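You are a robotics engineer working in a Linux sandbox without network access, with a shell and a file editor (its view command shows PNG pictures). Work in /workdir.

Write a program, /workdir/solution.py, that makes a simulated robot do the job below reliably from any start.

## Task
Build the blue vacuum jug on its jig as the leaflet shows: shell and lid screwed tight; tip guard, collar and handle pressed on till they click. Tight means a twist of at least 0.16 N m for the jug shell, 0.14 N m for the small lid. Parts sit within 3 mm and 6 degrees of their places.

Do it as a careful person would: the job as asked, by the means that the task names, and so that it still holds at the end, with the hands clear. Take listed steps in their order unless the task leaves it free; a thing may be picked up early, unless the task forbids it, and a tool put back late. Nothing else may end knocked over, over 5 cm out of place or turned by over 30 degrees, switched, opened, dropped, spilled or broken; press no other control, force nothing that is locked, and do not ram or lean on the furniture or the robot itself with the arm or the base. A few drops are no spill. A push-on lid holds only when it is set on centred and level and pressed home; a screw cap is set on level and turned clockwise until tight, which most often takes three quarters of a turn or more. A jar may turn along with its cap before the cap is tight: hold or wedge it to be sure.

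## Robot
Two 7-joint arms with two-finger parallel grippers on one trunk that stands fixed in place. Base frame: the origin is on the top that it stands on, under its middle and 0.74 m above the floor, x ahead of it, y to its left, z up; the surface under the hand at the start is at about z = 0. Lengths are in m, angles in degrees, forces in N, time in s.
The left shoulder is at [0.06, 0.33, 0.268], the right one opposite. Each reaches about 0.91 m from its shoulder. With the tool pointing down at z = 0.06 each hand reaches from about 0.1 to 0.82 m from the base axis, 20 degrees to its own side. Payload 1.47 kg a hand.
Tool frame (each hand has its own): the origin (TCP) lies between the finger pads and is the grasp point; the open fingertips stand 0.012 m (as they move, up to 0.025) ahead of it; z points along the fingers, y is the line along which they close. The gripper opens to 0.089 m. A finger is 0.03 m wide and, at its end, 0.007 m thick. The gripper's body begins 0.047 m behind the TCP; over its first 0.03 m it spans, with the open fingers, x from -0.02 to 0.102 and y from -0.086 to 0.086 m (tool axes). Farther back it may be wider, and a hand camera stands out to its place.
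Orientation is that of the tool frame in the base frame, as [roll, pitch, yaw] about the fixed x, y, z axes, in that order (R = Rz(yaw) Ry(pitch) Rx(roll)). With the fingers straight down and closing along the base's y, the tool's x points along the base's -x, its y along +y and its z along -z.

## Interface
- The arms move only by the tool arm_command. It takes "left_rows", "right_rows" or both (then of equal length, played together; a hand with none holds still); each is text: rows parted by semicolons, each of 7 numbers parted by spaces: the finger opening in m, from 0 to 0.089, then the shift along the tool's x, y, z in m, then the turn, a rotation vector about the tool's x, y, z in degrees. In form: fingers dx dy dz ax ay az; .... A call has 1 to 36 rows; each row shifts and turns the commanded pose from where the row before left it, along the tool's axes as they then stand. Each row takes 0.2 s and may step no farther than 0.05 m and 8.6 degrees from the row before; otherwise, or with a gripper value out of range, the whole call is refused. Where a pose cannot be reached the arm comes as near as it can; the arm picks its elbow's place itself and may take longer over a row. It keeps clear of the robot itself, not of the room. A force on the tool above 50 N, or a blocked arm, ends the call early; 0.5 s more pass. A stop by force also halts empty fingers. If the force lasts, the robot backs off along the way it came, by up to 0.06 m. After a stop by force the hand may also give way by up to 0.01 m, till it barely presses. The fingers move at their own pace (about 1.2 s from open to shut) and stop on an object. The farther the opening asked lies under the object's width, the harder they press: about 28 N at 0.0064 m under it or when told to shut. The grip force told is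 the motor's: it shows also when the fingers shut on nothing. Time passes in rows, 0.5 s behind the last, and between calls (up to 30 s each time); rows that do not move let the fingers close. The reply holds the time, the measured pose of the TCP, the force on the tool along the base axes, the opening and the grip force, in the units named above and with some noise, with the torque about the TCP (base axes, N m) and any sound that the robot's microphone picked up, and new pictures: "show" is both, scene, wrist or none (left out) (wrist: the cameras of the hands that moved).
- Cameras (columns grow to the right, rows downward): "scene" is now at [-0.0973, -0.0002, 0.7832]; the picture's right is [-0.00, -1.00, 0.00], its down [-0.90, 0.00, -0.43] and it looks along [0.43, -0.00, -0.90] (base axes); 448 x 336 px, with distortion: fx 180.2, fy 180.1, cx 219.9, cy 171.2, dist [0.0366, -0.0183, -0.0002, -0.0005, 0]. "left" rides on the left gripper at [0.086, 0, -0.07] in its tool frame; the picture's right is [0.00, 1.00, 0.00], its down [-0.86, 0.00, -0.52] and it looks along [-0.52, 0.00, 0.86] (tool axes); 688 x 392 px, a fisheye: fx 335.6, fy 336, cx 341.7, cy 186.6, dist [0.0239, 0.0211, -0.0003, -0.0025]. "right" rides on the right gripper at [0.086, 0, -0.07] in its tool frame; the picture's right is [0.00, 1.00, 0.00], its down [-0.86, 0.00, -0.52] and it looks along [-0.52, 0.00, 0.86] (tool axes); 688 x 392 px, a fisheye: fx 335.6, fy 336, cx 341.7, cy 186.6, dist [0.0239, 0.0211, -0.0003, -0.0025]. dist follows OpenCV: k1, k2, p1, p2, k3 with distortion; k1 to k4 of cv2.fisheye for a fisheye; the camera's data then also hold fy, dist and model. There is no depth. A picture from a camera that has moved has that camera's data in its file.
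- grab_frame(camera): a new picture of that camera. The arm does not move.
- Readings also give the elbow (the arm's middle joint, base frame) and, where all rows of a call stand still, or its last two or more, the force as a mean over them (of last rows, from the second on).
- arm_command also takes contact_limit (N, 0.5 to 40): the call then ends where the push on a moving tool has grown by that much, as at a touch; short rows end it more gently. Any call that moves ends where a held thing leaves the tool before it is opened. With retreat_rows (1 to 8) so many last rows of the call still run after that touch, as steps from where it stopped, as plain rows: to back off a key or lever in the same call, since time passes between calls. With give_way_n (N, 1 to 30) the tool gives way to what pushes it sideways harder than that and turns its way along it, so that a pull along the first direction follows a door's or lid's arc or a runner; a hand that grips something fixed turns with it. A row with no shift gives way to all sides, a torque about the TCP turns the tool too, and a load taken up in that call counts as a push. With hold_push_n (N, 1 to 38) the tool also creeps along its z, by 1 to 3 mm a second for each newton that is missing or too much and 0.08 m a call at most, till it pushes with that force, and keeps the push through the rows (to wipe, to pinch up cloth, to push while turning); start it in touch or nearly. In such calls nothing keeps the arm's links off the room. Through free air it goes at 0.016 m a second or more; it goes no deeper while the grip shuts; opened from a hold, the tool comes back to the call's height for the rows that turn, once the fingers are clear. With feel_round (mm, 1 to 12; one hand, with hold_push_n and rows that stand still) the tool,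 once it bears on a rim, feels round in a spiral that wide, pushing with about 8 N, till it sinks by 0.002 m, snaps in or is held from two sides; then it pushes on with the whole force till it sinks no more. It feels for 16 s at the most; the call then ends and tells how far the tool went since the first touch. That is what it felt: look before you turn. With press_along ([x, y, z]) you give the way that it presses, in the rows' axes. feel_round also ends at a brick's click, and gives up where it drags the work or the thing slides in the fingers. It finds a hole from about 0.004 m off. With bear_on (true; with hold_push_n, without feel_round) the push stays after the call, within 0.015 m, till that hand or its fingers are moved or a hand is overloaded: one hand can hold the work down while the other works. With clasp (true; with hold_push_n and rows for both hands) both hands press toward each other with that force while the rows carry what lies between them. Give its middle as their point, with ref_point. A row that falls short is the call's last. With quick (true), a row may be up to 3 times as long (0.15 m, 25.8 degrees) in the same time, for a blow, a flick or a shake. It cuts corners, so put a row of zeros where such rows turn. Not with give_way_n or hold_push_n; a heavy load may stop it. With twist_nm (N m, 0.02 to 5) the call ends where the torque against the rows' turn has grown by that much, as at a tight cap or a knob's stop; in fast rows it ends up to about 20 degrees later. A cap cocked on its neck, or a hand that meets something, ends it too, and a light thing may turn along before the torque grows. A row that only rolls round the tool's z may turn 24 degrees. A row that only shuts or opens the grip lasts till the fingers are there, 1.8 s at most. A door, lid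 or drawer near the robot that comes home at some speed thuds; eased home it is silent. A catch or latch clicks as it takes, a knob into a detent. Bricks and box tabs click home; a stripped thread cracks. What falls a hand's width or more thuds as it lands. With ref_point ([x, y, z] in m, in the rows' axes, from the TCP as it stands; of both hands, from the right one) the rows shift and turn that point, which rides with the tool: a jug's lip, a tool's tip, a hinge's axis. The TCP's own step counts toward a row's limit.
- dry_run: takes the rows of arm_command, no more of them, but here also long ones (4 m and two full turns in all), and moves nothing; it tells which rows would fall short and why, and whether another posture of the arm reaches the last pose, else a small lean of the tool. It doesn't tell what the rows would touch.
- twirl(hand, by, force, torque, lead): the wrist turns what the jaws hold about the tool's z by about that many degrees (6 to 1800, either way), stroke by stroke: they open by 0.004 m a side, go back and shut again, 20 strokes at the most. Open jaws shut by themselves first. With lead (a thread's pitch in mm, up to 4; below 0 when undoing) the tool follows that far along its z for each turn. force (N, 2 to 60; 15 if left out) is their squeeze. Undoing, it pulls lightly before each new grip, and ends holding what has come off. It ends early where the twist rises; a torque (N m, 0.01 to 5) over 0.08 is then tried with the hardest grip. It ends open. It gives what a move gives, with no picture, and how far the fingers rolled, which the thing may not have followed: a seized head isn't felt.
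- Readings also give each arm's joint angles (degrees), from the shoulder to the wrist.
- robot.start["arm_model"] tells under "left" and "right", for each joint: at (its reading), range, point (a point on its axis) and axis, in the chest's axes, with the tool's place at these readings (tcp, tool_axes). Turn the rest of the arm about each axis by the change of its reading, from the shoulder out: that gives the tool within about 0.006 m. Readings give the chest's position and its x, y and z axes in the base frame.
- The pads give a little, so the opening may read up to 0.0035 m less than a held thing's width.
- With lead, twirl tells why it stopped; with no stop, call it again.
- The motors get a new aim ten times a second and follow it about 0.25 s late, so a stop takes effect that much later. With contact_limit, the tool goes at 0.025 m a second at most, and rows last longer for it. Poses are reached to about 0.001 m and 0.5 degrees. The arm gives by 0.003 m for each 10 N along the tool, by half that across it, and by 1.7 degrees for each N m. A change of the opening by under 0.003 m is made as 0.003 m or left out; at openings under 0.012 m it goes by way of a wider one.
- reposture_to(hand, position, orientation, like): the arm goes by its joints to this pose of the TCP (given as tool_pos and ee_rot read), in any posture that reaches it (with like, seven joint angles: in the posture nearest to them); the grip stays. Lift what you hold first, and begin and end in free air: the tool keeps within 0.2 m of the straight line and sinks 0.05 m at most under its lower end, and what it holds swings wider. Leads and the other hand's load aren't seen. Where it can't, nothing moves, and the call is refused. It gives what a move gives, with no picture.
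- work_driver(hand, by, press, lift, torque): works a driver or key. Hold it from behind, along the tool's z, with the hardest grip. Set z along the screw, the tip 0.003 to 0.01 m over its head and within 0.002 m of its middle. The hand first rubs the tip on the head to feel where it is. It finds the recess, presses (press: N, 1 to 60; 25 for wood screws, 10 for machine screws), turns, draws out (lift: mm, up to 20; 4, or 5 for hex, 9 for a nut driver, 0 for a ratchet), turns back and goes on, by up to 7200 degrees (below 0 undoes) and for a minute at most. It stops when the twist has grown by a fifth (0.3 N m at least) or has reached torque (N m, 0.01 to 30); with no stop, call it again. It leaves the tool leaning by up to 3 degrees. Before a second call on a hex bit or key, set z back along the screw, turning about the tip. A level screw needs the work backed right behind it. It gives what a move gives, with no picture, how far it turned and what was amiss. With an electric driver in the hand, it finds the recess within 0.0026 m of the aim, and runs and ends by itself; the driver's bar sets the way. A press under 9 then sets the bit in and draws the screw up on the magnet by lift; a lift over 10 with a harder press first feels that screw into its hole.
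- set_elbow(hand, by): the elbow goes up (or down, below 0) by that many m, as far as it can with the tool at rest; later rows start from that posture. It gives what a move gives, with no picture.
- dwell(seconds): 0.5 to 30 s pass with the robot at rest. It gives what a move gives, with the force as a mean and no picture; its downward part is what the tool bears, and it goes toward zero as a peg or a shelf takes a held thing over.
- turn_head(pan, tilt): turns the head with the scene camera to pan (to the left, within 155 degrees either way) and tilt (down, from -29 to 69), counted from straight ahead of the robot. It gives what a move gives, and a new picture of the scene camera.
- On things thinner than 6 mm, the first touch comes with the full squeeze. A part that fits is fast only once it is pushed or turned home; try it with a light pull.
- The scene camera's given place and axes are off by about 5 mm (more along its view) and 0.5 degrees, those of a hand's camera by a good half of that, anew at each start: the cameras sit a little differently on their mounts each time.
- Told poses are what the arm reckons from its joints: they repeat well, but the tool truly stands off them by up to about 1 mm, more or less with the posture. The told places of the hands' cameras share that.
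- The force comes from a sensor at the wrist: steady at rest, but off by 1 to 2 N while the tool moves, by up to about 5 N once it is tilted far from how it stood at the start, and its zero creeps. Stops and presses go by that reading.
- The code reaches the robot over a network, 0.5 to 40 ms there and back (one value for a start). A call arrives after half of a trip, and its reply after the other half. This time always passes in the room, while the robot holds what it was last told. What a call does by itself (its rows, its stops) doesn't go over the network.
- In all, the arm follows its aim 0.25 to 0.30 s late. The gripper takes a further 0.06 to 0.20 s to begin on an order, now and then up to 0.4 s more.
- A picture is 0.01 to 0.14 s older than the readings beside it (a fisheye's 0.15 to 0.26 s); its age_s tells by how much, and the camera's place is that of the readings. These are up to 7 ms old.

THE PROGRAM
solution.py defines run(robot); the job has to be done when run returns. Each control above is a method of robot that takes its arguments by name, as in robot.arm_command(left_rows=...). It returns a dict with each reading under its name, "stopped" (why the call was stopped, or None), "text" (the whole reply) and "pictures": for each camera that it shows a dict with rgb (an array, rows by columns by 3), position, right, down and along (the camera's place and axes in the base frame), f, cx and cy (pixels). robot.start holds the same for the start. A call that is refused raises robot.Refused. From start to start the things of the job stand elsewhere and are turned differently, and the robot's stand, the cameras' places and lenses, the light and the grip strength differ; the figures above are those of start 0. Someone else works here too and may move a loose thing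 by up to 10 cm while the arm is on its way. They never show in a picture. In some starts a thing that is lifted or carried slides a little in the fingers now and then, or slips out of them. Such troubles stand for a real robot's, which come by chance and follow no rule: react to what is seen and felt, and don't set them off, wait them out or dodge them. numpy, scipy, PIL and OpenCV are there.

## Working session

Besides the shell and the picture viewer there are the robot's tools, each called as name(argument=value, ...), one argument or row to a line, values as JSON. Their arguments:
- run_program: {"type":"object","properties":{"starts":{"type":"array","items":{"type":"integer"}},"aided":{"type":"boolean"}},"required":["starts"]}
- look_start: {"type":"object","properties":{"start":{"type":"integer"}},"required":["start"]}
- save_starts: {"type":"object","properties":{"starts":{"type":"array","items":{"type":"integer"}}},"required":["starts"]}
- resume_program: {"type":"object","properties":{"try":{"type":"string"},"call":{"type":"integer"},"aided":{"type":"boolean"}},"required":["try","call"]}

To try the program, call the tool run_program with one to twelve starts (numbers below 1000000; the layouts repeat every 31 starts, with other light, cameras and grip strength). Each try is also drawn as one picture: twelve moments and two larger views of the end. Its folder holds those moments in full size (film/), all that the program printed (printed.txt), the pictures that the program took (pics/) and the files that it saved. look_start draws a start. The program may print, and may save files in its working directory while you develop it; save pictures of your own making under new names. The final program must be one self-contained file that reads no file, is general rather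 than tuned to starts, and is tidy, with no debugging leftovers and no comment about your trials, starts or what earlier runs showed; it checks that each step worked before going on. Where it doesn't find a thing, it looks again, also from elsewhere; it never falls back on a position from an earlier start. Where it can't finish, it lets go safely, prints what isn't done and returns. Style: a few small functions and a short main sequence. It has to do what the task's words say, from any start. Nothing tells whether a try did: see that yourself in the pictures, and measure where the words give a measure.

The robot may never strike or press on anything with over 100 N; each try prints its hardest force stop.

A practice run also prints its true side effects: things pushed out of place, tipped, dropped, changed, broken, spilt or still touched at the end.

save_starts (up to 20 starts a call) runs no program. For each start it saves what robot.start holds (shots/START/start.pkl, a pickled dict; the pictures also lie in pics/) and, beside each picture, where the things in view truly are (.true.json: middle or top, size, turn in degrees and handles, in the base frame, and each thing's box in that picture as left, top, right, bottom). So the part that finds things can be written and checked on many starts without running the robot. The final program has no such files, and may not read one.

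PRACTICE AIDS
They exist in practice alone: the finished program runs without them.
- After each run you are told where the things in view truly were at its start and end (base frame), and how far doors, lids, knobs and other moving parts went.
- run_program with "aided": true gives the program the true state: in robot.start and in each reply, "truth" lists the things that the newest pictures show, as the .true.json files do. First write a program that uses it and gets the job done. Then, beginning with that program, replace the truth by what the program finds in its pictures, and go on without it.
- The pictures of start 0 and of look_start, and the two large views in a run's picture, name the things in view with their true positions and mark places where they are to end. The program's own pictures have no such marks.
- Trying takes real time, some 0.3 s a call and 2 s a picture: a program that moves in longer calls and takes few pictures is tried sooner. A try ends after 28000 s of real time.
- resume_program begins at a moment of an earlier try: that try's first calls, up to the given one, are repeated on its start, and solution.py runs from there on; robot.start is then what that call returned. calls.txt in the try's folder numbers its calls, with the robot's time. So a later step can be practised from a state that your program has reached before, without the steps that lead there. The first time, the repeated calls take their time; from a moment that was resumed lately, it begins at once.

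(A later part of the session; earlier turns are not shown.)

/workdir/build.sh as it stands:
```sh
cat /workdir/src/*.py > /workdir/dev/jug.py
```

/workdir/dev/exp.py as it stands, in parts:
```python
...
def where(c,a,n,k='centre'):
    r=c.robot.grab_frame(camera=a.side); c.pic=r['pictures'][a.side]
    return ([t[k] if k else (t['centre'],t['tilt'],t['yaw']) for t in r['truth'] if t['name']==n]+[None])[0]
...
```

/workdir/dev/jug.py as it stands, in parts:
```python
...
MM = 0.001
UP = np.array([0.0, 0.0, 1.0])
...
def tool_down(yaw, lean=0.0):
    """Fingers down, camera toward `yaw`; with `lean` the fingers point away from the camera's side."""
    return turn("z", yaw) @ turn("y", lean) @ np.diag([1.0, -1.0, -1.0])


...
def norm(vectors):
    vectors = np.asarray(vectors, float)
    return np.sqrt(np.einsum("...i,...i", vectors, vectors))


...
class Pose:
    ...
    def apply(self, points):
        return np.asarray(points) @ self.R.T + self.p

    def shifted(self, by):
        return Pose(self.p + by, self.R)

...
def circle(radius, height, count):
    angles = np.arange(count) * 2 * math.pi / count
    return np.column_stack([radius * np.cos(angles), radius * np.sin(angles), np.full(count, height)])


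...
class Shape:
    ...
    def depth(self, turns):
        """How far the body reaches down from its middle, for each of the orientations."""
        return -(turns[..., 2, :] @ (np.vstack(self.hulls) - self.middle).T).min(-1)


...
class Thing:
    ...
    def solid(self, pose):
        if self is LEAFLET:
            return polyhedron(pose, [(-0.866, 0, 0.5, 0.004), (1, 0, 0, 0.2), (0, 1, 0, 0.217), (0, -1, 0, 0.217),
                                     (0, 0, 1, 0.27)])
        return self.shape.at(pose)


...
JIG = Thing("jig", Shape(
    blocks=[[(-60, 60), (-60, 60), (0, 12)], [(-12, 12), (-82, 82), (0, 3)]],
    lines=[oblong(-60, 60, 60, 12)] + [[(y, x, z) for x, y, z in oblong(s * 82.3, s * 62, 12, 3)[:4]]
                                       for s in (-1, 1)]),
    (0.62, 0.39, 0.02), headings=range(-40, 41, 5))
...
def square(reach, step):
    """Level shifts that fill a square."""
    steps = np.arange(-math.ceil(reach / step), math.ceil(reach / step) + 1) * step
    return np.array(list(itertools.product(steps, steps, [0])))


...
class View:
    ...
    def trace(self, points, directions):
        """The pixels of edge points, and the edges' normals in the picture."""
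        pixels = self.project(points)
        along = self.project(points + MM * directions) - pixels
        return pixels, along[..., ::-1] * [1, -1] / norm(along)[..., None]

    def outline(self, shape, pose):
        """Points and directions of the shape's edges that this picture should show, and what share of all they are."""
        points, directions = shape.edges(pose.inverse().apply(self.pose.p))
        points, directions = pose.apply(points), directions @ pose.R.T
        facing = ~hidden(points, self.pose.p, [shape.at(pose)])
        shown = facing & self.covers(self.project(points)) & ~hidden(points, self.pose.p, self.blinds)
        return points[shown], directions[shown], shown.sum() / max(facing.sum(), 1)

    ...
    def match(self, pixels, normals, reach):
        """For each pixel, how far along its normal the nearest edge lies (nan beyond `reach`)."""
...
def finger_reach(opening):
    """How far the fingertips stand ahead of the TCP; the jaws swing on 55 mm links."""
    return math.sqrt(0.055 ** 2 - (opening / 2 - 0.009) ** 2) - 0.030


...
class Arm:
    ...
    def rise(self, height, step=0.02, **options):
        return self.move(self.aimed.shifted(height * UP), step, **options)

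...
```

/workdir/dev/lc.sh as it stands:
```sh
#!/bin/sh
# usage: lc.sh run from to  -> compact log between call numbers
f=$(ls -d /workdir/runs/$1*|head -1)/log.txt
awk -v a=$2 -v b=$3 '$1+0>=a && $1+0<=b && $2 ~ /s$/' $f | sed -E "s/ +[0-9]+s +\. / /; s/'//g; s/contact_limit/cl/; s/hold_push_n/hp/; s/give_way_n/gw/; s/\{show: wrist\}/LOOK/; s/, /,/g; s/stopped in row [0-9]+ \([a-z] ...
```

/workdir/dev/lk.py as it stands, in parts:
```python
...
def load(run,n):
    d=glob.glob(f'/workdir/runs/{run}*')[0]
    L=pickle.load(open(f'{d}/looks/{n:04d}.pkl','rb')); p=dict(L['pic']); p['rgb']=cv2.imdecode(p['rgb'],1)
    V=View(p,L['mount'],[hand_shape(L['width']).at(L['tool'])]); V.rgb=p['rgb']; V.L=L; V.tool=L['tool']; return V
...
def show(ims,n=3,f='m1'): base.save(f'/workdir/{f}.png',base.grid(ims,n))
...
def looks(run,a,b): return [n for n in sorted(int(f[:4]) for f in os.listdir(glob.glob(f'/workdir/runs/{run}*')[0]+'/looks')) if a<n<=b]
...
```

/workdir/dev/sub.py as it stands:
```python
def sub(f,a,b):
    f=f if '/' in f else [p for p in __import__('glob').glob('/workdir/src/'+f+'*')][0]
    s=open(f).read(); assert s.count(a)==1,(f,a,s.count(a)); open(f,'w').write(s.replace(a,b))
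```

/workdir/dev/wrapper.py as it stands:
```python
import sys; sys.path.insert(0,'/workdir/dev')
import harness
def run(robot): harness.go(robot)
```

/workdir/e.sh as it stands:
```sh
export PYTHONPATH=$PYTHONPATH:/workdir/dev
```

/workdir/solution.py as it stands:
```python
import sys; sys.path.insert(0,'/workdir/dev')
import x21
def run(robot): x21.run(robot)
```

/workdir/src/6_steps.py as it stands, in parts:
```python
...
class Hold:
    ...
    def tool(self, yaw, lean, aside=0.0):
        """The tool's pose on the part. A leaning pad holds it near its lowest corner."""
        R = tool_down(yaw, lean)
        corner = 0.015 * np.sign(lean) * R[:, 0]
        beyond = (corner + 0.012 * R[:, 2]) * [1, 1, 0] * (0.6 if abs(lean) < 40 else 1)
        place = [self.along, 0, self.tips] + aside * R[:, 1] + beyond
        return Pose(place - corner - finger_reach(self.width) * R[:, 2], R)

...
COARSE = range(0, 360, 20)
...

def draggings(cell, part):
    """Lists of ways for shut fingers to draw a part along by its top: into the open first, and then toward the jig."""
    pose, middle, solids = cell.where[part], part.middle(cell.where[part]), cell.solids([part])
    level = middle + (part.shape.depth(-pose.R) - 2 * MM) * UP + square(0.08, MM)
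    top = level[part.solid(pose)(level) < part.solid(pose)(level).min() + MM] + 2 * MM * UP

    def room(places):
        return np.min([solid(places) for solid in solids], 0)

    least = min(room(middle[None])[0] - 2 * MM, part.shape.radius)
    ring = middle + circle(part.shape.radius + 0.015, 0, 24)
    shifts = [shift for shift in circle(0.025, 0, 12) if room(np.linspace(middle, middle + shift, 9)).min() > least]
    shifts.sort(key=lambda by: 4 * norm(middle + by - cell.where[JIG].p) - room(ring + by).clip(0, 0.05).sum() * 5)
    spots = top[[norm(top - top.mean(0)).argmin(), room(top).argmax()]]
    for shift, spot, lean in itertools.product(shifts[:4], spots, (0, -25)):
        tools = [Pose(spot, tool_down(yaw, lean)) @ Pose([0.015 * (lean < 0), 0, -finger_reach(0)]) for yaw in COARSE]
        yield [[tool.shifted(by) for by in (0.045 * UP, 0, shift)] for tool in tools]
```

```bash
cd /workdir; . ./e.sh; cat > /tmp/ed.py <<'EOF'
s=open('src/6_steps.py').read()
i=s.index('def draggings')
s=s[:i]+'''def draggings(cell, part):
    """Lists of ways for shut fingers to draw a part along, into the open first and then toward the jig. They bear on
    its top, or else on the end of it that has the most room."""
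    pose, middle, solids = cell.where[part], part.middle(cell.where[part]), cell.solids([part])
    level = middle + (part.shape.depth(-pose.R) - 2 * MM) * UP + square(0.08, MM)
    top = level[part.solid(pose)(level) < part.solid(pose)(level).min() + MM]
    ends = 0.15 * middle + 0.85 * pose.apply(np.vstack(part.shape.hulls))

    def room(places):
        return np.min([solid(places) for solid in solids], 0)

    least = min(room(middle[None])[0] - 2 * MM, part.shape.radius)
    ring = middle + circle(part.shape.radius + 0.015, 0, 24)
    shifts = [shift for shift in circle(0.025, 0, 12) if room(np.linspace(middle, middle + shift, 9)).min() > least]
    shifts.sort(key=lambda by: norm(middle + by - cell.where[JIG].p) - room(ring + by).clip(0, 0.05).sum())
    spots = top[norm(top - top.mean(0)).argmin()], ends[(room(ends) + room(ends + 0.06 * UP)).argmax()]
    for spot, shift, lean in itertools.product(spots, shifts[:4], (0, -25)):
        tools = [Pose(spot, tool_down(yaw, lean)) @ Pose([0.015 * (lean < 0), 0, -finger_reach(0)]) for yaw in COARSE]
        yield [[tool.shifted(by) for by in (0.05 * UP, 2 * MM * UP, 2 * MM * UP + shift)] for tool in tools]
'''
open('src/6_steps.py','w').write(s)
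EOF
python /tmp/ed.py; sh build.sh; python dev/t40.py 081_start321 123 136 | tail -5;  python dev/t40.py 081_start326 130 143 | tail -5
```

```text
16 [(array([ 536., -273.,   77.]), array([ 12., -22.,   0.])), (array([ 536., -273.,   77.]), array([  0., -25.,   0.])), (array([ 536., -273.,   77.]), array([-12., -22.,   0.])), (array([ 536., -273.,   77.]), array([ 22., -13.,   0.])), (array([ 459., -317.,   37.]), array([ 13., -22.,   0.])), (array([ 459., -317.,   37.]), array([  0., -25.,   0.])), (array([ 459., -317.,   37.]), array([-13., -22.,   0.])), (array([ 459., -317.,   37.]), array([ 22., -13.,   0.]))]
[0, 0, 0, 0, 0, 0, 0, 0, 0, 8, 0, 8, 0, 8, 0, 8]
[0, 0, 0, 0, 0, 0, 0, 0, 63, 64, 68, 68, 68, 68, 63, 63]
[array([ 0.5213, -0.2726,  0.0532]), array([ 0.5513, -0.2726,  0.0532]), array([ 0.5363, -0.2726,  0.0532]), array([ 0.5635, -0.2726,  0.0659])]
0
16 [(array([ 441., -229.,   43.]), array([-25.,   0.,   0.])), (array([ 441., -229.,   43.]), array([-22., -12.,   0.])), (array([ 441., -229.,   43.]), array([-13., -22.,   0.])), (array([ 441., -229.,   43.]), array([  0., -25.,   0.])), (array([ 408., -318.,   39.]), array([-25.,   0.,   0.])), (array([ 408., -318.,   39.]), array([-22., -13.,   0.])), (array([ 408., -318.,   39.]), array([-13., -22.,   0.])), (array([ 408., -318.,   39.]), array([  0., -25.,   0.]))]
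[0, 0, 0, 0, 0, 0, 0, 0, 0, 8, 0, 12, 0, 8, 0, 5]
[0, 0, 0, 0, 0, 0, 0, 0, 68, 58, 68, 63, 73, 63, 73, 45]
[array([ 0.4261, -0.2291,  0.0186]), array([ 0.4561, -0.2291,  0.0186]), array([ 0.4411, -0.2291,  0.0186]), array([ 0.4683, -0.2291,  0.0312])]
0
```

```bash
cd /workdir; . ./e.sh; cat > /tmp/ed.py <<'EOF'
from sub import sub
sub('7','''arm.rise(-0.055, step=0.005, contact_limit=3)''','''arm.rise(-0.06, step=0.005, contact_limit=3)''')
EOF
python /tmp/ed.py; sh build.sh; cp dev/wrapper.py solution.py; awk 'length>120' dev/jug.py; python -m pyflakes dev/jug.py 2>/dev/null
```

```text
(no output)
```

run_program(
  starts=[332,333,334,335,336,337,338,339,340,341,342,343],
  aided=true,
)

```text
start 332: the program ran to its end; ended at 971 s after 685 calls; force stops 0; side effects: none; picture: runs/082_start332/film.png
truly, at the start (base frame, m): small base cap middle [0.383, 0.045, 0.01], turned 6.0 degrees; rubber cushion middle [0.33, -0.203, 0.006], turned 36.0 degrees; glass liner middle [0.31, 0.341, 0.068], turned -23.0 degrees; neck gasket middle [0.512, 0.184, 0.006], turned 98.0 degrees; trim ring middle [0.135, 0.009, 0.002], turned -107.0 degrees; short strainer middle [0.443, -0.252, 0.021], turned 108.0 degrees; tip guard middle [0.456, 0.118, 0.006], turned 20.0 degrees; jug shell middle [0.142, 0.142, 0.043], turned -162.0 degrees; spout collar middle [0.217, -0.258, 0.018], turned 26.0 degrees; jug handle middle [0.415, -0.351, 0.064], turned 90.0 degrees; small lid middle [0.343, -0.41, 0.016], turned -162.0 degrees; leaflet middle [0.584, -0.09, 0.133], turned -90.0 degrees
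truly, at the end (base frame, m): small base cap middle [0.28, -0.09, 0.022], turned -35.0 degrees; glass liner middle [0.28, -0.089, 0.094], turned -128.0 degrees; neck gasket middle [0.279, -0.09, 0.159], turned 7.0 degrees; trim ring middle [0.28, -0.09, 0.146], turned -108.0 degrees; short strainer middle [0.281, -0.089, 0.15], turned 109.0 degrees; jug shell middle [0.28, -0.09, 0.092], turned -132.0 degrees; spout collar middle [0.28, -0.089, 0.167], turned -91.0 degrees; jug handle middle [0.281, -0.032, 0.132], turned -91.0 degrees; small lid middle [0.28, -0.083, 0.188], turned -90.0 degrees
moving the shell to a free place
moving the shell to a free place
the jug is built

start 333: the program ran to its end; ended at 1132 s after 731 calls; force stops 0; side effects: none; picture: runs/082_start333/film.png
truly, at the start (base frame, m): small base cap middle [0.205, 0.259, 0.01], turned -157.0 degrees; rubber cushion middle [0.399, 0.476, 0.006], turned -155.0 degrees; glass liner middle [0.405, 0.38, 0.072], turned -90.0 degrees; neck gasket middle [0.4, 0.212, 0.006], turned 100.0 degrees; trim ring middle [0.214, -0.008, 0.002], turned 166.0 degrees; short strainer middle [0.142, -0.093, 0.021], turned 91.0 degrees; tip guard middle [0.338, 0.263, 0.006], turned 40.0 degrees; jug shell middle [0.439, 0.069, 0.042], turned 37.0 degrees; spout collar middle [0.349, -0.287, 0.018], turned 152.0 degrees; jug handle middle [0.415, -0.151, 0.064], turned 90.0 degrees; small lid middle [0.175, -0.233, 0.016], turned -56.0 degrees; leaflet middle [0.584, 0.11, 0.133], turned -90.0 degrees
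truly, at the end (base frame, m): small base cap middle [0.28, 0.11, 0.022], turned -155.0 degrees; trim ring middle [0.28, 0.11, 0.146], turned 165.0 degrees; jug shell middle [0.28, 0.11, 0.092], turned -91.0 degrees; spout collar middle [0.28, 0.111, 0.167], turned -90.0 degrees; jug handle middle [0.28, 0.168, 0.132], turned -90.0 degrees; small lid middle [0.28, 0.117, 0.188], turned -91.0 degrees; leaflet middle [0.584, 0.11, 0.133], turned -90.0 degrees
moving the shell to a free place
moving the shell to a free place
handle: the left hand did not get there (stopped (left hand): the held thing left the tool; the commanded pose is now the measured one)
drawing the handle into the open
moving the handle to a free place
the jug is built

start 334: the program ran to its end; ended at 1198 s after 778 calls; force stops 0; side effects: none; picture: runs/082_start334/film.png
truly, at the start (base frame, m): small base cap middle [0.125, 0.197, 0.01], turned -49.0 degrees; rubber cushion middle [0.265, 0.346, 0.006], turned -64.0 degrees; glass liner middle [0.486, 0.422, 0.068], turned 45.0 degrees; neck gasket middle [0.239, 0.496, 0.006], turned -129.0 degrees; trim ring middle [0.549, -0.272, 0.002], turned 138.0 degrees; short strainer middle [0.313, -0.181, 0.021], turned -88.0 degrees; tip guard middle [0.164, 0.004, 0.006], turned 144.0 degrees; jug shell middle [0.333, 0.141, 0.043], turned -123.0 degrees; spout collar middle [0.415, 0.005, 0.018], turned -81.0 degrees; jug handle middle [0.415, -0.251, 0.064], turned 90.0 degrees; small lid middle [0.34, -0.334, 0.016], turned -117.0 degrees; leaflet middle [0.574, 0.058, 0.133], turned -92.0 degrees
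truly, at the end (base frame, m): small base cap middle [0.28, 0.01, 0.022], turned 85.0 degrees; trim ring middle [0.28, 0.01, 0.146], turned -160.0 degrees; short strainer middle [0.28, 0.01, 0.15], turned -91.0 degrees; jug shell middle [0.28, 0.01, 0.092], turned 100.0 degrees; spout collar middle [0.28, 0.011, 0.167], turned -90.0 degrees; jug handle middle [0.28, 0.068, 0.132], turned -90.0 degrees; small lid middle [0.28, 0.017, 0.188], turned -90.0 degrees
moving the cushion to a free place
moving the shell to a free place
moving the base cap to a free place
base cap: the fingers stand at 72.4 mm, not at 79.6
moving the base cap to a free place
tip guard: the right hand did not get there (stopped (right hand): the held thing left the tool; the commanded pose is now the measured one)
the jug is built

start 335: the program ran to its end; ended at 839 s after 548 calls; force stops 0; side effects: none; picture: runs/082_start335/film.png
truly, at the start (base frame, m): small base cap middle [0.14, 0.008, 0.01], turned 47.0 degrees; rubber cushion middle [0.33, 0.249, 0.006], turned 158.0 degrees; glass liner middle [0.141, 0.165, 0.068], turned -117.0 degrees; neck gasket middle [0.526, 0.219, 0.006], turned 48.0 degrees; trim ring middle [0.14, -0.15, 0.002], turned -24.0 degrees; short strainer middle [0.185, -0.371, 0.021], turned -132.0 degrees; tip guard middle [0.409, -0.033, 0.006], turned -110.0 degrees; jug shell middle [0.308, 0.055, 0.043], turned -139.0 degrees; spout collar middle [0.34, -0.214, 0.018], turned 24.0 degrees; jug handle middle [0.415, -0.351, 0.064], turned 90.0 degrees; small lid middle [0.415, -0.484, 0.016], turned -143.0 degrees; leaflet middle [0.584, -0.09, 0.133], turned -90.0 degrees
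truly, at the end (base frame, m): small base cap middle [0.28, -0.09, 0.022], turned 25.0 degrees; glass liner middle [0.281, -0.089, 0.094], turned -92.0 degrees; neck gasket middle [0.28, -0.089, 0.159], turned -16.0 degrees; trim ring middle [0.28, -0.09, 0.146], turned -24.0 degrees; short strainer middle [0.28, -0.091, 0.15], turned -71.0 degrees; jug shell middle [0.28, -0.09, 0.092], turned 73.0 degrees; spout collar middle [0.28, -0.089, 0.167], turned -90.0 degrees; jug handle middle [0.28, -0.032, 0.132], turned -90.0 degrees; small lid middle [0.28, -0.083, 0.188], turned -89.0 degrees
moving the shell to a free place
moving the strainer to a free place
the jug is built

start 336: the program ran to its end; ended at 1352 s after 869 calls; force stops 0; side effects: none; picture: runs/082_start336/film.png
truly, at the start (base frame, m): small base cap middle [0.095, 0.125, 0.01], turned -117.0 degrees; rubber cushion middle [0.176, 0.354, 0.006], turned -30.0 degrees; glass liner middle [0.405, 0.28, 0.072], turned -90.0 degrees; neck gasket middle [0.28, 0.372, 0.006], turned -160.0 degrees; trim ring middle [0.125, -0.051, 0.002], turned -100.0 degrees; short strainer middle [0.137, -0.207, 0.021], turned -161.0 degrees; tip guard middle [0.421, 0.127, 0.006], turned 21.0 degrees; jug shell middle [0.332, 0.153, 0.068], turned -115.0 degrees; spout collar middle [0.416, -0.13, 0.018], turned -127.0 degrees; jug handle middle [0.415, -0.251, 0.064], turned 90.0 degrees; small lid middle [0.235, -0.145, 0.016], turned 105.0 degrees; leaflet middle [0.584, 0.035, 0.133], turned -90.0 degrees
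truly, at the end (base frame, m): small base cap middle [0.28, 0.01, 0.022], turned 85.0 degrees; trim ring middle [0.28, 0.01, 0.146], turned -161.0 degrees; jug shell middle [0.28, 0.01, 0.092], turned 90.0 degrees; spout collar middle [0.28, 0.011, 0.167], turned -90.0 degrees; jug handle middle [0.28, 0.068, 0.132], turned -90.0 degrees; small lid middle [0.28, 0.017, 0.188], turned -91.0 degrees
moving the cushion to a free place
moving the strainer to a free place
strainer: the right hand did not get there (stopped in row 4 (right hand): the held thing left the tool; the commanded pose is now the measured one)
moving the strainer to a free place
strainer: the fingers stand at 33.5 mm, not at 41.0
moving the strainer to a free place
base cap: the right hand did not get there (stopped (right hand): the held thing left the tool; the commanded pose is now the measured one)
handle: the right hand did not get there (stopped (right hand): the held thing left the tool; the commanded pose is now the measured one)
moving the handle to a free place
handle: it is not where it was
the handle is fast, though the picture does not show it quite in its place
the jug is built

start 337: the program ran to its end; ended at 1860 s after 1085 calls; force stops 0; side effects: none; picture: runs/082_start337/film.png
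truly, at the start (base frame, m): small base cap middle [0.198, 0.053, 0.01], turned 107.0 degrees; rubber cushion middle [0.5, 0.165, 0.006], turned -131.0 degrees; glass liner middle [0.367, 0.392, 0.068], turned -155.0 degrees; neck gasket middle [0.332, 0.15, 0.006], turned -158.0 degrees; trim ring middle [0.223, -0.291, 0.002], turned -35.0 degrees; short strainer middle [0.156, -0.121, 0.021], turned -73.0 degrees; tip guard middle [0.159, 0.205, 0.006], turned -105.0 degrees; jug shell middle [0.423, -0.003, 0.043], turned 9.0 degrees; spout collar middle [0.399, -0.155, 0.018], turned 82.0 degrees; jug handle middle [0.415, -0.351, 0.064], turned 90.0 degrees; small lid middle [0.26, -0.411, 0.016], turned 1.0 degrees; leaflet middle [0.584, -0.09, 0.133], turned -90.0 degrees
truly, at the end (base frame, m): small base cap middle [0.28, -0.09, 0.022], turned 90.0 degrees; rubber cushion middle [0.279, -0.09, 0.028], turned 170.0 degrees; glass liner middle [0.279, -0.091, 0.094], turned -48.0 degrees; neck gasket middle [0.279, -0.091, 0.159], turned 172.0 degrees; trim ring middle [0.223, -0.291, 0.002], turned -35.0 degrees; short strainer middle [0.156, -0.121, 0.021], turned -73.0 degrees; jug shell middle [0.347, 0.291, 0.068], turned -48.0 degrees; spout collar middle [0.399, -0.155, 0.018], turned 82.0 degrees; jug handle middle [0.415, -0.351, 0.064], turned 90.0 degrees; small lid middle [0.26, -0.411, 0.016], turned 1.0 degrees
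moving the shell to a free place
liner: the left hand did not get there (stopped (left hand): the held thing left the tool; the commanded pose is now the measured one)
moving the liner to a free place
shell: the fingers met something beside it
shell: the right hand did not get there (stopped (right hand): the held thing left the tool; the commanded pose is now the measured one)
drawing the shell into the open
drawing the shell into the open
drawing the shell into the open
drawing the shell into the open
drawing the shell into the open
drawing the shell into the open
drawing the shell into the open
drawing the shell into the open
drawing the shell into the open
drawing the shell into the open
drawing the shell into the open
drawing the shell into the open
drawing the shell into the open
drawing the shell into the open
drawing the shell into the open
drawing the shell into the open
drawing the shell into the open
drawing the shell into the open
giving up: the shell does not go on
not done: shell, trim ring, collar, handle, strainer, lid

start 338: the program ran to its end; ended at 833 s after 544 calls; force stops 0; side effects: none; picture: runs/082_start338/film.png
truly, at the start (base frame, m): small base cap middle [0.117, -0.037, 0.01], turned -170.0 degrees; rubber cushion middle [0.405, 0.07, 0.006], turned 83.0 degrees; glass liner middle [0.316, 0.103, 0.068], turned 160.0 degrees; neck gasket middle [0.301, 0.191, 0.006], turned -106.0 degrees; trim ring middle [0.388, -0.225, 0.002], turned 157.0 degrees; short strainer middle [0.222, -0.23, 0.021], turned -155.0 degrees; tip guard middle [0.212, 0.012, 0.006], turned -108.0 degrees; jug shell middle [0.091, 0.175, 0.043], turned 162.0 degrees; spout collar middle [0.416, -0.097, 0.018], turned -64.0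 degrees; jug handle middle [0.415, -0.351, 0.064], turned 90.0 degrees; small lid middle [0.307, -0.459, 0.016], turned 5.0 degrees; leaflet middle [0.584, -0.09, 0.133], turned -90.0 degrees
truly, at the end (base frame, m): small base cap middle [0.28, -0.09, 0.022], turned -154.0 degrees; trim ring middle [0.28, -0.09, 0.146], turned -174.0 degrees; short strainer middle [0.281, -0.089, 0.15], turned -120.0 degrees; jug shell middle [0.28, -0.09, 0.092], turned 159.0 degrees; spout collar middle [0.28, -0.089, 0.167], turned -90.0 degrees; jug handle middle [0.28, -0.032, 0.132], turned -90.0 degrees; small lid middle [0.28, -0.083, 0.188], turned -91.0 degrees
moving the shell to a free place
the jug is built

start 339: the program ran to its end; ended at 980 s after 647 calls; force stops 1, the hardest at 50 N; side effects: none; picture: runs/082_start339/film.png
truly, at the start (base frame, m): small base cap middle [0.141, 0.021, 0.01], turned -76.0 degrees; rubber cushion middle [0.195, 0.373, 0.006], turned -171.0 degrees; glass liner middle [0.47, 0.324, 0.068], turned 14.0 degrees; neck gasket middle [0.172, 0.153, 0.006], turned 4.0 degrees; trim ring middle [0.353, -0.399, 0.002], turned 177.0 degrees; short strainer middle [0.399, -0.028, 0.021], turned 172.0 degrees; tip guard middle [0.234, 0.241, 0.006], turned -113.0 degrees; jug shell middle [0.403, 0.154, 0.043], turned -14.0 degrees; spout collar middle [0.362, -0.127, 0.018], turned -113.0 degrees; jug handle middle [0.415, -0.251, 0.064], turned 90.0 degrees; small lid middle [0.178, -0.132, 0.016], turned -116.0 degrees; leaflet middle [0.584, 0.01, 0.133], turned -90.0 degrees
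truly, at the end (base frame, m): small base cap middle [0.28, 0.01, 0.022], turned -94.0 degrees; trim ring middle [0.28, 0.01, 0.146], turned -122.0 degrees; jug shell middle [0.28, 0.01, 0.092], turned 12.0 degrees; spout collar middle [0.28, 0.011, 0.167], turned -89.0 degrees; jug handle middle [0.279, 0.068, 0.132], turned -89.0 degrees; small lid middle [0.28, 0.017, 0.188], turned -90.0 degrees
moving the cushion to a free place
moving the shell to a free place
collar: the fingers stand at 50.4 mm, not at 58.0
the jug is built

start 340: the program ran to its end; ended at 964 s after 635 calls; force stops 0; side effects: none; picture: runs/082_start340/film.png
truly, at the start (base frame, m): small base cap middle [0.087, 0.091, 0.01], turned -180.0 degrees; rubber cushion middle [0.201, 0.27, 0.006], turned 27.0 degrees; glass liner middle [0.375, -0.01, 0.044], turned 102.0 degrees; neck gasket middle [0.266, 0.384, 0.006], turned 33.0 degrees; trim ring middle [0.184, 0.109, 0.002], turned 162.0 degrees; short strainer middle [0.502, -0.27, 0.021], turned 69.0 degrees; tip guard middle [0.424, 0.392, 0.006], turned -144.0 degrees; jug shell middle [0.315, 0.146, 0.043], turned -169.0 degrees; spout collar middle [0.274, -0.209, 0.018], turned 84.0 degrees; jug handle middle [0.365, -0.301, 0.064], turned 90.0 degrees; small lid middle [0.265, -0.323, 0.016], turned 153.0 degrees; leaflet middle [0.52, -0.007, 0.133], turned -92.0 degrees
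truly, at the end (base frame, m): small base cap middle [0.23, -0.04, 0.022], turned 145.0 degrees; trim ring middle [0.23, -0.04, 0.146], turned 162.0 degrees; jug shell middle [0.23, -0.04, 0.092], turned -101.0 degrees; spout collar middle [0.23, -0.039, 0.167], turned -90.0 degrees; jug handle middle [0.23, 0.018, 0.132], turned -90.0 degrees; small lid middle [0.23, -0.033, 0.188], turned -89.0 degrees
moving the liner to a free place
moving the shell to a free place
moving the strainer to a free place
moving the lid to a free place
the jug is built

start 341: the program ran to its end; ended at 1701 s after 963 calls; force stops 0; side effects: none; picture: runs/082_start341/film.png
truly, at the start (base frame, m): small base cap middle [0.16, 0.216, 0.01], turned -117.0 degrees; rubber cushion middle [0.395, -0.102, 0.006], turned -141.0 degrees; glass liner middle [0.225, 0.063, 0.068], turned -109.0 degrees; neck gasket middle [0.329, 0.274, 0.006], turned 102.0 degrees; trim ring middle [0.103, -0.168, 0.002], turned -49.0 degrees; short strainer middle [0.126, -0.071, 0.021], turned 15.0 degrees; tip guard middle [0.19, -0.008, 0.006], turned -40.0 degrees; jug shell middle [0.393, 0.097, 0.043], turned 67.0 degrees; spout collar middle [0.326, -0.294, 0.018], turned 28.0 degrees; jug handle middle [0.415, -0.351, 0.064], turned 90.0 degrees; small lid middle [0.364, -0.434, 0.016], turned 177.0 degrees; leaflet middle [0.584, -0.09, 0.133], turned -90.0 degrees
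truly, at the end (base frame, m): small base cap middle [0.28, -0.09, 0.022], turned -30.0 degrees; rubber cushion middle [0.28, -0.09, 0.028], turned -171.0 degrees; glass liner middle [0.281, -0.091, 0.094], turned -109.0 degrees; neck gasket middle [0.281, -0.091, 0.159], turned 41.0 degrees; trim ring middle [0.103, -0.168, 0.002], turned -49.0 degrees; short strainer middle [0.126, -0.071, 0.021], turned 15.0 degrees; jug shell middle [0.163, 0.473, 0.043], turned -109.0 degrees; spout collar middle [0.326, -0.294, 0.018], turned 28.0 degrees; jug handle middle [0.415, -0.351, 0.064], turned 90.0 degrees; small lid middle [0.364, -0.434, 0.016], turned 177.0 degrees
moving the shell to a free place
shell: the left hand did not get there (stopped in row 4 (left hand): the held thing left the tool; the commanded pose is now the measured one)
drawing the shell into the open
drawing the shell into the open
drawing the shell into the open
drawing the shell into the open
drawing the shell into the open
drawing the shell into the open
drawing the shell into the open
drawing the shell into the open
drawing the shell into the open
drawing the shell into the open
drawing the shell into the open
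drawing the shell into the open
drawing the shell into the open
drawing the shell into the open
drawing the shell into the open
drawing the shell into the open
drawing the shell into the open
drawing the shell into the open
drawing the shell into the open
giving up: the shell does not go on
not done: shell, trim ring, collar, handle, strainer, lid

start 342: the program ran to its end; ended at 1132 s after 730 calls; force stops 1, the hardest at 50 N; side effects: asm handle is still touched; picture: runs/082_start342/film.png
truly, at the start (base frame, m): small base cap middle [0.163, -0.002, 0.01], turned 58.0 degrees; rubber cushion middle [0.285, 0.255, 0.006], turned 0.0 degrees; glass liner middle [0.398, 0.279, 0.068], turned 47.0 degrees; neck gasket middle [0.221, 0.381, 0.006], turned -89.0 degrees; trim ring middle [0.083, 0.211, 0.002], turned -74.0 degrees; short strainer middle [0.365, -0.067, 0.021], turned 26.0 degrees; tip guard middle [0.258, 0.305, 0.006], turned -119.0 degrees; jug shell middle [0.431, 0.091, 0.042], turned 51.0 degrees; spout collar middle [0.155, -0.128, 0.018], turned 179.0 degrees; jug handle middle [0.415, -0.151, 0.064], turned 90.0 degrees; small lid middle [0.398, -0.268, 0.016], turned -138.0 degrees; leaflet middle [0.584, 0.11, 0.133], turned -90.0 degrees
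truly, at the end (base frame, m): small base cap middle [0.28, 0.11, 0.022], turned 86.0 degrees; glass liner middle [0.279, 0.109, 0.094], turned 13.0 degrees; neck gasket middle [0.28, 0.11, 0.159], turned -121.0 degrees; trim ring middle [0.28, 0.11, 0.146], turned -43.0 degrees; short strainer middle [0.365, -0.067, 0.021], turned 26.0 degrees; jug shell middle [0.28, 0.11, 0.092], turned -106.0 degrees; spout collar middle [0.28, 0.111, 0.167], turned -88.0 degrees; jug handle middle [0.415, -0.154, 0.185], turned 90.0 degrees; small lid middle [0.398, -0.268, 0.016], turned -138.0 degrees; leaflet middle [0.584, 0.11, 0.133], turned -90.0 degrees
moving the tip guard to a free place
moving the shell to a free place
moving the shell to a free place
moving the trim ring to a free place
handle: it stays 5 mm too high
handle: the right arm finds no way to its rest
handle: there is no way to a free place
handle: there is no way to a free place
handle: there is no way to a free place
EXC SystemError('dev abort')

start 343: the program ran to its end; ended at 928 s after 628 calls; force stops 0; side effects: none; picture: runs/082_start343/film.png
truly, at the start (base frame, m): small base cap middle [0.156, 0.213, 0.01], turned 122.0 degrees; rubber cushion middle [0.232, 0.354, 0.006], turned 27.0 degrees; glass liner middle [0.356, 0.448, 0.068], turned -151.0 degrees; neck gasket middle [0.358, 0.022, 0.006], turned 89.0 degrees; trim ring middle [0.199, -0.096, 0.002], turned -42.0 degrees; short strainer middle [0.105, -0.142, 0.021], turned 133.0 degrees; tip guard middle [0.412, 0.342, 0.006], turned 133.0 degrees; jug shell middle [0.302, 0.2, 0.043], turned -162.0 degrees; spout collar middle [0.322, -0.13, 0.018], turned -133.0 degrees; jug handle middle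 [0.365, -0.251, 0.064], turned 90.0 degrees; small lid middle [0.213, -0.346, 0.016], turned -66.0 degrees; leaflet middle [0.534, 0.01, 0.133], turned -90.0 degrees
truly, at the end (base frame, m): small base cap middle [0.23, 0.01, 0.022], turned 145.0 degrees; trim ring middle [0.23, 0.01, 0.146], turned -14.0 degrees; short strainer middle [0.231, 0.011, 0.15], turned 136.0 degrees; jug shell middle [0.23, 0.01, 0.092], turned -106.0 degrees; spout collar middle [0.23, 0.011, 0.167], turned -91.0 degrees; jug handle middle [0.231, 0.068, 0.132], turned -91.0 degrees; small lid middle [0.23, 0.017, 0.188], turned -91.0 degrees
moving the cushion to a free place
moving the shell to a free place
moving the lid to a free place
moving the base cap to a free place
the jug is built
```

```bash
cd /workdir; . ./e.sh; for r in 337 341; do grep -v '^ *[0-9]* *[0-9]*s    \. ' runs/082_start$r/log.txt | sed -n '/STEP shell/,$p' | cut -c1-175 | head -32; echo; done
```

```text
374  893s === STEP shell
374  895s take shell left lean 0 rest 0 0 cost 0.0 [ 13. -52.   0. 161.   0.  72.   3.]
377  900s close_look shell [0.17, 0.78] [278.1 283.1   0. ] t0.0 y90.0 | err [ 0.1 -0.9  0.2] truth t0 y-34.0
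379  903s PRINT shell: the fingers met something beside it
394  929s scan shell at [0.28 0.28 0.02] h0.16 [0.42, 0.0, 0.0, 0.0] [249.6 237.    0.4] t0.1 y-79.3 | err [-0.2 -1.   0.6] truth t0 y-35.0
408  957s scan shell at [0.25 0.24 0.  ] h0.015 [0.51, 0.47, 0.47, 0.47] [249.6 237.6   0.4] t0.1 y8.7 | err [-0.3 -0.5  0.6] truth t0 y-35.0
410  963s recover shell [249.7 237.5   0. ] t0.0 y-32.2
410  965s take shell right lean 0 rest 0 0 cost 0.0 [72. 26.  0. 86. -0. 68.  4.]
415  975s close_look shell [0.55, 0.76] [250.2 238.4   0. ] t0.0 y-32.2 | err [0.2 0.4 0.2] truth t0 y-35.0
419  979s close_look shell [0.62, 0.64] [250.5 238.6   0. ] t0.0 y-32.2 | err [0.5 0.6 0.2] truth t0 y-35.0
426  991s PRINT shell: the right hand did not get there (stopped (right hand): the held thing left the tool; the commanded pose is now the measured one)
444 1018s scan shell at [0.25 0.17 0.02] h0.16 [0.24, 0.09, 0.0, 0.0] [388.  336.9 136.9] t179.7 y139.7 
457 1043s scan shell at [0.39 0.34 0.  ] h0.015 [0.44, 0.43, 0.42, 0.4] [387.4 335.4 136.6] t180.0 y146.9 
459 1049s recover shell [387.4 335.4 136.4] t180.0 y-74.3
459 1052s restage shell False [387.4 335.4 136.4] t180.0 y-74.3
461 1056s PRINT drawing the shell into the open
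478 1086s scan shell at [0.39 0.34 0.02] h0.16 [0.37, 0.0, 0.0, 0.0] [387.2 335.8 136.7] t179.9 y132.7 | err [ 0.3 -0.1  0.5] truth t180 y-44.0
491 1111s scan shell at [0.39 0.34 0.  ] h0.015 [0.42, 0.42, 0.41, 0.41] [387.4 335.7 136.4] t179.8 y139.9 | err [ 0.3 -0.2  0.2] truth t180 y-44.0
493 1116s recover shell [387.4 335.7 136.5] t179.8 y-61.3
493 1119s restage shell False [387.4 335.7 136.5] t179.8 y-61.3
495 1123s PRINT drawing the shell into the open
512 1155s scan shell at [0.39 0.34 0.02] h0.16 [0.44, 0.0, 0.0, 0.0] [388.  335.9 136.6] t179.6 y51.0 | err [ 0.5 -0.2  0.4] truth t180 y-43.0
525 1180s scan shell at [ 0.39  0.34 -0.  ] h0.015 [0.44, 0.43, 0.43, 0.43] [388.4 335.7 136.7] t179.9 y57.1 | err [ 0.6 -0.2  0.5] truth t180 y-43.0
527 1185s recover shell [388.4 335.7 136.4] t179.9 y-154.9
527 1188s restage shell False [388.4 335.7 136.4] t179.9 y-154.9
530 1193s PRINT drawing the shell into the open
547 1223s scan shell at [0.39 0.34 0.02] h0.16 [0.43, 0.0, 0.0, 0.0] [379.9 322.9 136.8] t179.7 y-167.9 | err [ 0.3 -0.   0.6] truth t180 y-44.0
560 1246s scan shell at [0.38 0.32 0.  ] h0.015 [0.45, 0.44, 0.42, 0.4] [380.  323.  136.5] t179.8 y-159.3 | err [0.1 0.1 0.3] truth t180 y-44.0
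562 1252s recover shell [380.  323.  136.5] t179.8 y-131.8
562 1254s restage shell False [380.  323.  136.5] t179.8 y-131.8
565 1259s PRINT drawing the shell into the open
582 1290s scan shell at [0.38 0.32 0.02] h0.16 [0.44, 0.0, -0.0, 0.0] [367.5 316.3 137.1] t179.5 y-179.2 | err [ 0.  -0.7  0.9] truth t180 y-44.0

266  706s === STEP shell
266  707s take shell left lean 0 rest 0 0 cost 0.0 [-22. -49.   0. 159.   0.  70.  -2.]
269  712s close_look shell [0.55, 0.82] [279.3 419.7   0. ] t0.0 y120.0 | err [ 0.3 -0.3  0.2] truth t0 y-90.0
273  716s close_look shell [0.57, 0.63] [279.5 419.5   0. ] t0.0 y120.0 | err [ 0.5 -0.5  0.2] truth t0 y-90.0
279  723s PRINT shell: the left hand did not get there (stopped in row 4 (left hand): the held thing left the tool; the commanded pose is now the measured one)
297  750s scan shell at [0.28 0.42 0.02] h0.16 [0.53, 0.0, 0.0, 0.0] [227.4 415.7  46.8] t93.3 y69.2 | err [-0.9 -1.1 -0.2] truth t94 y-103.0
308  768s scan shell at [0.16 0.43 0.  ] h0.015 [0.54, 0.51, 0.51, 0.0] [228.  415.9  47.8] t93.5 y87.1 | err [-0.4 -1.   0.6] truth t94 y-103.0
312  774s recover shell [228.  415.9  47. ] t93.5 y-16.3
312  777s restage shell False [228.  415.9  47. ] t93.5 y-16.3
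316  784s PRINT drawing the shell into the open
337  821s scan shell at [0.16 0.44 0.02] h0.16 [0.51, 0.0, 0.0, 0.0] [222.  408.4  47. ] t93.1 y79.4 | err [-0.3 -1.1  0.3] truth t94 y-102.0
349  842s scan shell at [0.16 0.43 0.  ] h0.015 [0.53, 0.49, 0.49, -0.0] [221.7 408.9  47.2] t93.3 y89.9 | err [-0.6 -0.8  0.3] truth t94 y-102.0
353  847s recover shell [221.7 408.9  46.8] t93.3 y-16.5
353  850s restage shell False [221.7 408.9  46.8] t93.3 y-16.5
357  857s PRINT drawing the shell into the open
378  891s scan shell at [0.16 0.43 0.02] h0.16 [0.45, 0.43, 0.0, 0.0] [215.4 392.6  45.6] t92.9 y-104.0 | err [-0.1 -0.9  0.1] truth t94 y-87.0
389  913s scan shell at [ 0.15  0.41 -0.  ] h0.015 [0.45, 0.44, 0.44, 0.0] [215.3 392.7  45.9] t92.8 y71.4 | err [-0.4 -1.2  0.5] truth t94 y-87.0
392  919s recover shell [215.3 392.7  46.3] t92.8 y-15.4
392  921s restage shell False [215.3 392.7  46.3] t92.8 y-15.4
396  931s PRINT drawing the shell into the open
411  963s scan shell at [0.15 0.41 0.02] h0.16 [0.4, 0.0, 0.0, 0.0] [210.2 381.2  47. ] t93.0 y64.4 | err [-1.1 -1.2  1.5] truth t94 y20.0
417  978s scan shell at [0.15 0.41 0.  ] h0.015 [] None 
417  978s recover shell [210.2 381.2  46.5] t93.0 y-24.0
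417  981s restage shell False [210.2 381.2  46.5] t93.0 y-24.0
421  993s PRINT drawing the shell into the open
436 1021s scan shell at [0.15 0.41 0.02] h0.16 [0.46, -0.0, 0.0, 0.0] [236.9 425.7  47.3] t93.5 y64.0 | err [-0.5 -0.7  0.2] truth t94 y-116.0
447 1041s scan shell at [0.18 0.46 0.  ] h0.015 [0.53, 0.53, 0.52, -0.0] [237.4 425.9  47.6] t93.6 y63.9 | err [ 0.1 -0.4  0.3] truth t94 y-116.0
451 1048s recover shell [237.4 425.9  47.1] t93.6 y-27.7
451 1050s restage shell False [237.4 425.9  47.1] t93.6 y-27.7
455 1058s PRINT drawing the shell into the open
471 1087s scan shell at [0.18 0.46 0.02] h0.16 [0.54, 0.3, 0.28, 0.26] [226.8 415.6  46.2] t93.3 y62.2 | err [-0.3 -1.2 -0.6] truth t94 y-112.0
483 1107s scan shell at [ 0.17  0.45 -0.  ] h0.015 [0.54, 0.52, 0.52, 0.0] [227.2 415.9  47. ] t93.5 y62.7 | err [ 0.1 -1.1 -0.1] truth t94 y-112.0
```

```bash
cd /workdir; . ./e.sh; grep -v '^ *[0-9]* *[0-9]*s    \. ' runs/082_start342/log.txt | sed -n '/STEP collar/,$p' | cut -c1-175 | awk '/ lower /{printf "%s ", $4; next} {print}' | head -40; ls runs/082_start337/*.pkl runs/082_start341/*.pkl runs/082_start342/*.pkl | xargs -n1 basename | tr '\n' ' '
```

```text
458 1213s === STEP collar
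458 1215s take collar left lean 0 rest 0 0 cost 0.0 [ 49.  12.  30. 127.  -9.  43. -56.]
462 1221s close_look collar [0.61, 0.69] [ 154.2 -128.     0. ] t0.0 y178.3 | err [-0.8 -0.   0. ] truth t0 y179.0
467 1227s close_look collar [0.32, 0.49] [ 154.4 -127.5    0. ] t0.0 y178.3 | err [-0.6  0.5  0. ] truth t0 y179.0
477 1249s refit collar [0.39, 0.76, 0.78] moved [-0.3  0.5  0.1] [-0. -0. -0.] | err [-0.5 -0.9 -0.1] truth t0 y-89.0
477 1249s line_up [0.99] [280.1 109.6 149. ] t0.0 y-89.8 shift [0.4 0.1 0. ]
0.2 491 1296s inspect collar True [0.68] [ 0.2 -1.1 -0.7] t1.3 y0.3 | err [-0.8 -1.3 -0.7] truth t0 y-88.0
492 1297s === STEP handle
492 1298s take handle left lean 0 rest 0 0 cost 0.0 [ 53.  25.   0.  90.   0.  65. -37.]
496 1304s close_look handle [0.15, 0.89] [ 414.8 -151.4    0. ] t0.0 y90.3 | err [-0.2 -0.4  0.5] truth t0 y90.0
501 1309s close_look handle [0.87, 0.89] [ 414.7 -151.6    0. ] t0.0 y90.3 | err [-0.3 -0.6  0.5] truth t0 y90.0
513 1336s refit handle [0.16, 0.24, 0.52] moved [-6.4 -0.1 -0.4] [ 0.  -6.7 -0. ] | err [ 0.8 -5.3  0.1] truth t1 y-90.0
513 1336s line_up [0.99] [279.2 166.4  68. ] t0.0 y-89.6 shift [-0.3 -0.3  0. ]
5.2 5.1 6.0 5.4 13.8 11.1 4.6 4.6 12.0 11.5 11.8 11.9 13.8 13.7 11.2 11.2 13.6 11.6 11.6 11.7 11.6 11.5 11.5 13.8 13.7 11.7 11.4 11.6 11.6 13.4 11.4 11.4 11.5 11.4 13.9 13.7 11.3 11.3 13.5 13.3 11.4 11.4 13.3 11.7 11.6 11.5 11.5 675 2106s PRINT handle: it stays 5 mm too high
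694 2162s watch_handle TROUBLE the right arm finds no way to its rest []
694 2162s PRINT handle: the right arm finds no way to its rest
696 2171s PRINT handle: there is no way to a free place
696 2176s PRINT handle: there is no way to a free place
696 2181s PRINT handle: there is no way to a free place
696 2181s Traceback (most recent call last):
  File "/workdir/dev/jug.py", line 2043, in install
    clear_hands(cell)
    ~~~~~~~~~~~^^^^^^
  File "/workdir/dev/jug.py", line 2000, in clear_hands
    empty_hand(cell, arm)
    ~~~~~~~~~~^^^^^^^^^^^
  File "/workdir/dev/jug.py", line 1992, in empty_hand
    put_down(cell, arm, [standings(cell, step), *(lyings(cell, part, rest.R) for rest in rests)])
    ~~~~~~~~^^^^^^^^^^^^^^^^^^^^^^^^^^^^^^^^^^^^^^^^^^^^^^^^^^^^^^^^^^^^^^^^^^^^^^^^^^^^^^^^^^^^^
  File "/workdir/dev/jug.py", line 1880, in put_down
    spot = carry(arm, choices)
  File "/workdir/dev/jug.py", line 1873, in carry
    raise Trouble("there is no way to a free place")
jug.Trouble: there is no way to a free place

During handling of the above exception, another exception occurred:

Traceback (most recent call last):
  File "/workdir/dev/harness.py", line 103, in go
    try: jug.run(robot)
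state_146.pkl state_177.pkl state_215.pkl state_350.pkl state_374.pkl state_85.pkl state_145.pkl state_178.pkl state_215.pkl state_240.pkl state_266.pkl state_87.pkl state_230.pkl state_276.pkl state_311.pkl state_336.pkl state_363.pkl state_430.pkl state_458.pkl state_492.pkl state_90.pkl 
```

```bash
cd /workdir; . ./e.sh; ls runs/082_start342/looks | tr '\n' ' ' | tail -c 200; sh dev/lc.sh 082_start342 500 520 200; cat > dev/t42.py <<'EOF'
from lk import *
run='082_start342'
ns=looks(run,501,513); print(ns)
ims=[]
for n in ns:
    V=load(run,n); print(n,V.L['by'],V.L['truth'].get('jug handle',{}).get('centre'),V.tool.p)
    ims.append(cv2.resize(V.rgb[100:392,180:510],None,fx=1.6,fy=1.6,interpolation=cv2.INTER_CUBIC))
V=load(run,ns[-1]); name,pose,S=V.L['load']
im=ims[-1].copy()
pts,nr=V.trace(*V.outline(S,V.tool@pose)[:2])
for p,k in zip(pts,V.match(pts,nr,1.5)): cv2.circle(im,tuple(np.round((p-[180,100])*1.6).astype(int).tolist()),1,(0,255,0) if abs(k)<1 else (255,0,255),-1)
show(ims+[im],3)
EOF
python dev/t42.py
```

```text
l 0370.pkl 0373.pkl 0380.pkl 0384.pkl 0428.pkl 0434.pkl 0438.pkl 0441.pkl 0448.pkl 0456.pkl 0462.pkl 0467.pkl 0471.pkl 0477.pkl 0491.pkl 0496.pkl 0501.pkl 0504.pkl 0513.pkl 0687.pkl 0691.pkl 0694.pkl 500 arm l 1 817.0 [0.4146,-0.1413,0.1309] [179.9,0.1,-89.8] q-36.0 F [-1.0,0.3,0.2] M [-0.06,-0.15,-0.01] w 0.0275 0.0 
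501 arm l 1 LOOK 817.8 [0.4146,-0.1413,0.1307] [179.9,0.1,-89.8] q-36.0 F [-1.0,0.2,0.2] M [-0.06,-0.15,-0.01] w 0.0275 0.1 
501 1309s close_look handle [0.87,0.89] [ 414.7 -151.6 0. ] t0.0 y90.3 | err [-0.3 -0.6 0.5] truth t0 y90.0
502 arm l 1 818.7 [0.4146,-0.1413,0.1307] [179.9,0.1,-89.8] q-36.0 F [-0.9,0.2,0.2] M [-0.05,-0.14,-0.01] w 0.0275 0.0 
503 arm l 2 820.3 [0.4149,-0.1412,0.1308] [180.0,0.1,-89.9] q-36.0 F [0.2,0.3,0.4] M [-0.04,-0.19,-0.02] w 0.0152 20.1 
504 arm l 1 LOOK 821.1 [0.4149,-0.1412,0.1308] [180.0,0.1,-89.9] q-36.0 F [0.3,0.5,0.6] M [-0.04,-0.2,-0.03] w 0.0152 19.9 
505 arm l 4 822.7 [0.4145,-0.142,0.1464] [179.9,0.1,-89.9] q-35.9 F [-0.8,0.3,0.2] M [-0.06,-0.13,-0.01] w 0.0152 20.0 
506 arm l 4 824.0 [0.4142,-0.1414,0.1897] [179.9,0.1,-89.8] q-35.9 F [-0.8,0.2,0.1] M [-0.04,-0.13,-0.01] w 0.0152 20.5 
507 rep l 1 826.8 [0.4136,-0.2109,0.2401] [180.0,0.1,-89.8] q-31.8 F [-0.8,0.3,0.0] M [-0.06,-0.12,0.0] w 0.0152 19.7 
508 rep l 1 828.7 [0.4211,-0.0501,0.3291] [-179.3,-0.2,-30.1] q16.9 F [-0.7,0.2,0.0] M [-0.05,-0.12,-0.01] w 0.0152 20.1 
509 rep l 1 831.3 [0.3667,0.108,0.3517] [-179.5,-1.0,30.1] q66.1 F [-0.8,0.1,0.1] M [-0.03,-0.13,-0.02] w 0.0152 20.1 
510 rep l 1 833.0 [0.2793,0.2262,0.3018] [180.0,0.2,90.0] q114.3 F [-0.7,0.2,0.3] M [-0.06,-0.13,-0.01] w 0.0152 19.8 
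511 rep l 1 834.0 [0.2799,0.156,0.2514] [180.0,0.1,90.1] q126.8 F [-0.6,0.4,0.4] M [-0.09,-0.11,0.0] w 0.0152 19.9 
512 arm l 3 {cl: 6} 835.6 [0.2798,0.1562,0.2267] [180.0,0.2,90.0] q126.5 F [-0.9,0.2,0.1] M [-0.06,-0.15,0.01] w 0.0152 19.6 
513 arm l 1 LOOK 836.4 [0.2799,0.1561,0.2271] [180.0,0.2,90.0] q126.5 F [-0.7,0.2,0.1] M [-0.06,-0.11,0.01] w 0.0152 20.3 
513 1336s refit handle [0.16,0.24,0.52] moved [-6.4 -0.1 -0.4] [ 0. -6.7 -0. ] | err [ 0.8 -5.3 0.1] truth t1 y-90.0
513 1336s line_up [0.99] [279.2 166.4 68. ] t0.0 y-89.6 shift [-0.3 -0.3 0. ]
514 arm l 2 838.9 [0.2788,0.1545,0.2173] [-179.9,-6.7,90.5] q131.1 F [-0.7,0.3,0.2] M [-0.07,-0.1,-0.02] w 0.0147 19.9 
515 arm l 1 839.7 [0.28,0.1548,0.2173] [-179.9,-6.7,90.6] q131.0 F [-0.7,0.5,0.2] M [-0.11,-0.12,-0.02] w 0.0147 20.2 
516 arm l 7 {cl: 4} 841.7 [0.2801,0.154,0.2027] [-179.9,-6.6,90.7] q131.1 F [-0.8,0.0,0.0] M [-0.12,-0.08,0.06] w 0.0147 20.4 ["TOUCH
517 arm l 3 {cl: 4} 842.8 [0.2801,0.1539,0.2027] [-179.9,-6.6,90.6] q131.1 F [-1.0,0.2,0.8] M [-0.1,-0.06,0.05] w 0.0147 20.1 ["TOUCH
517 1351s lower 5.2
518 arm l 13 {hp: 2.5} 846.0 [0.28,0.154,0.2026] [-179.9,-6.6,90.7] q131.1 F [-0.8,0.7,3.0] M [-0.13,-0.08,0.04] w 0.0147 19.7 
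519 arm l 8 {hp: 1,gw: 1} 848.1 [0.28,0.154,0.2026] [-179.9,-6.6,90.6] q131.0 F [-0.6,0.3,0.4] M [-0.13,-0.08,0.04] w 0.0147 20.2 
520 arm l 3 {cl: 4} 849.2 [0.28,0.1539,0.2026] [-179.9,-6.7,90.6] q131.0 F [-1.0,0.5,0.5] M [-0.12,-0.09,0.03] w 0.0147 20.4 ["TOUCH
520 1376s lower 5.1
[504, 513]
504 take [0.415, -0.151, 0.065] [ 0.4149 -0.1412  0.1308]
513 line_up [0.279, 0.166, 0.161] [0.2799 0.1561 0.2271]
```

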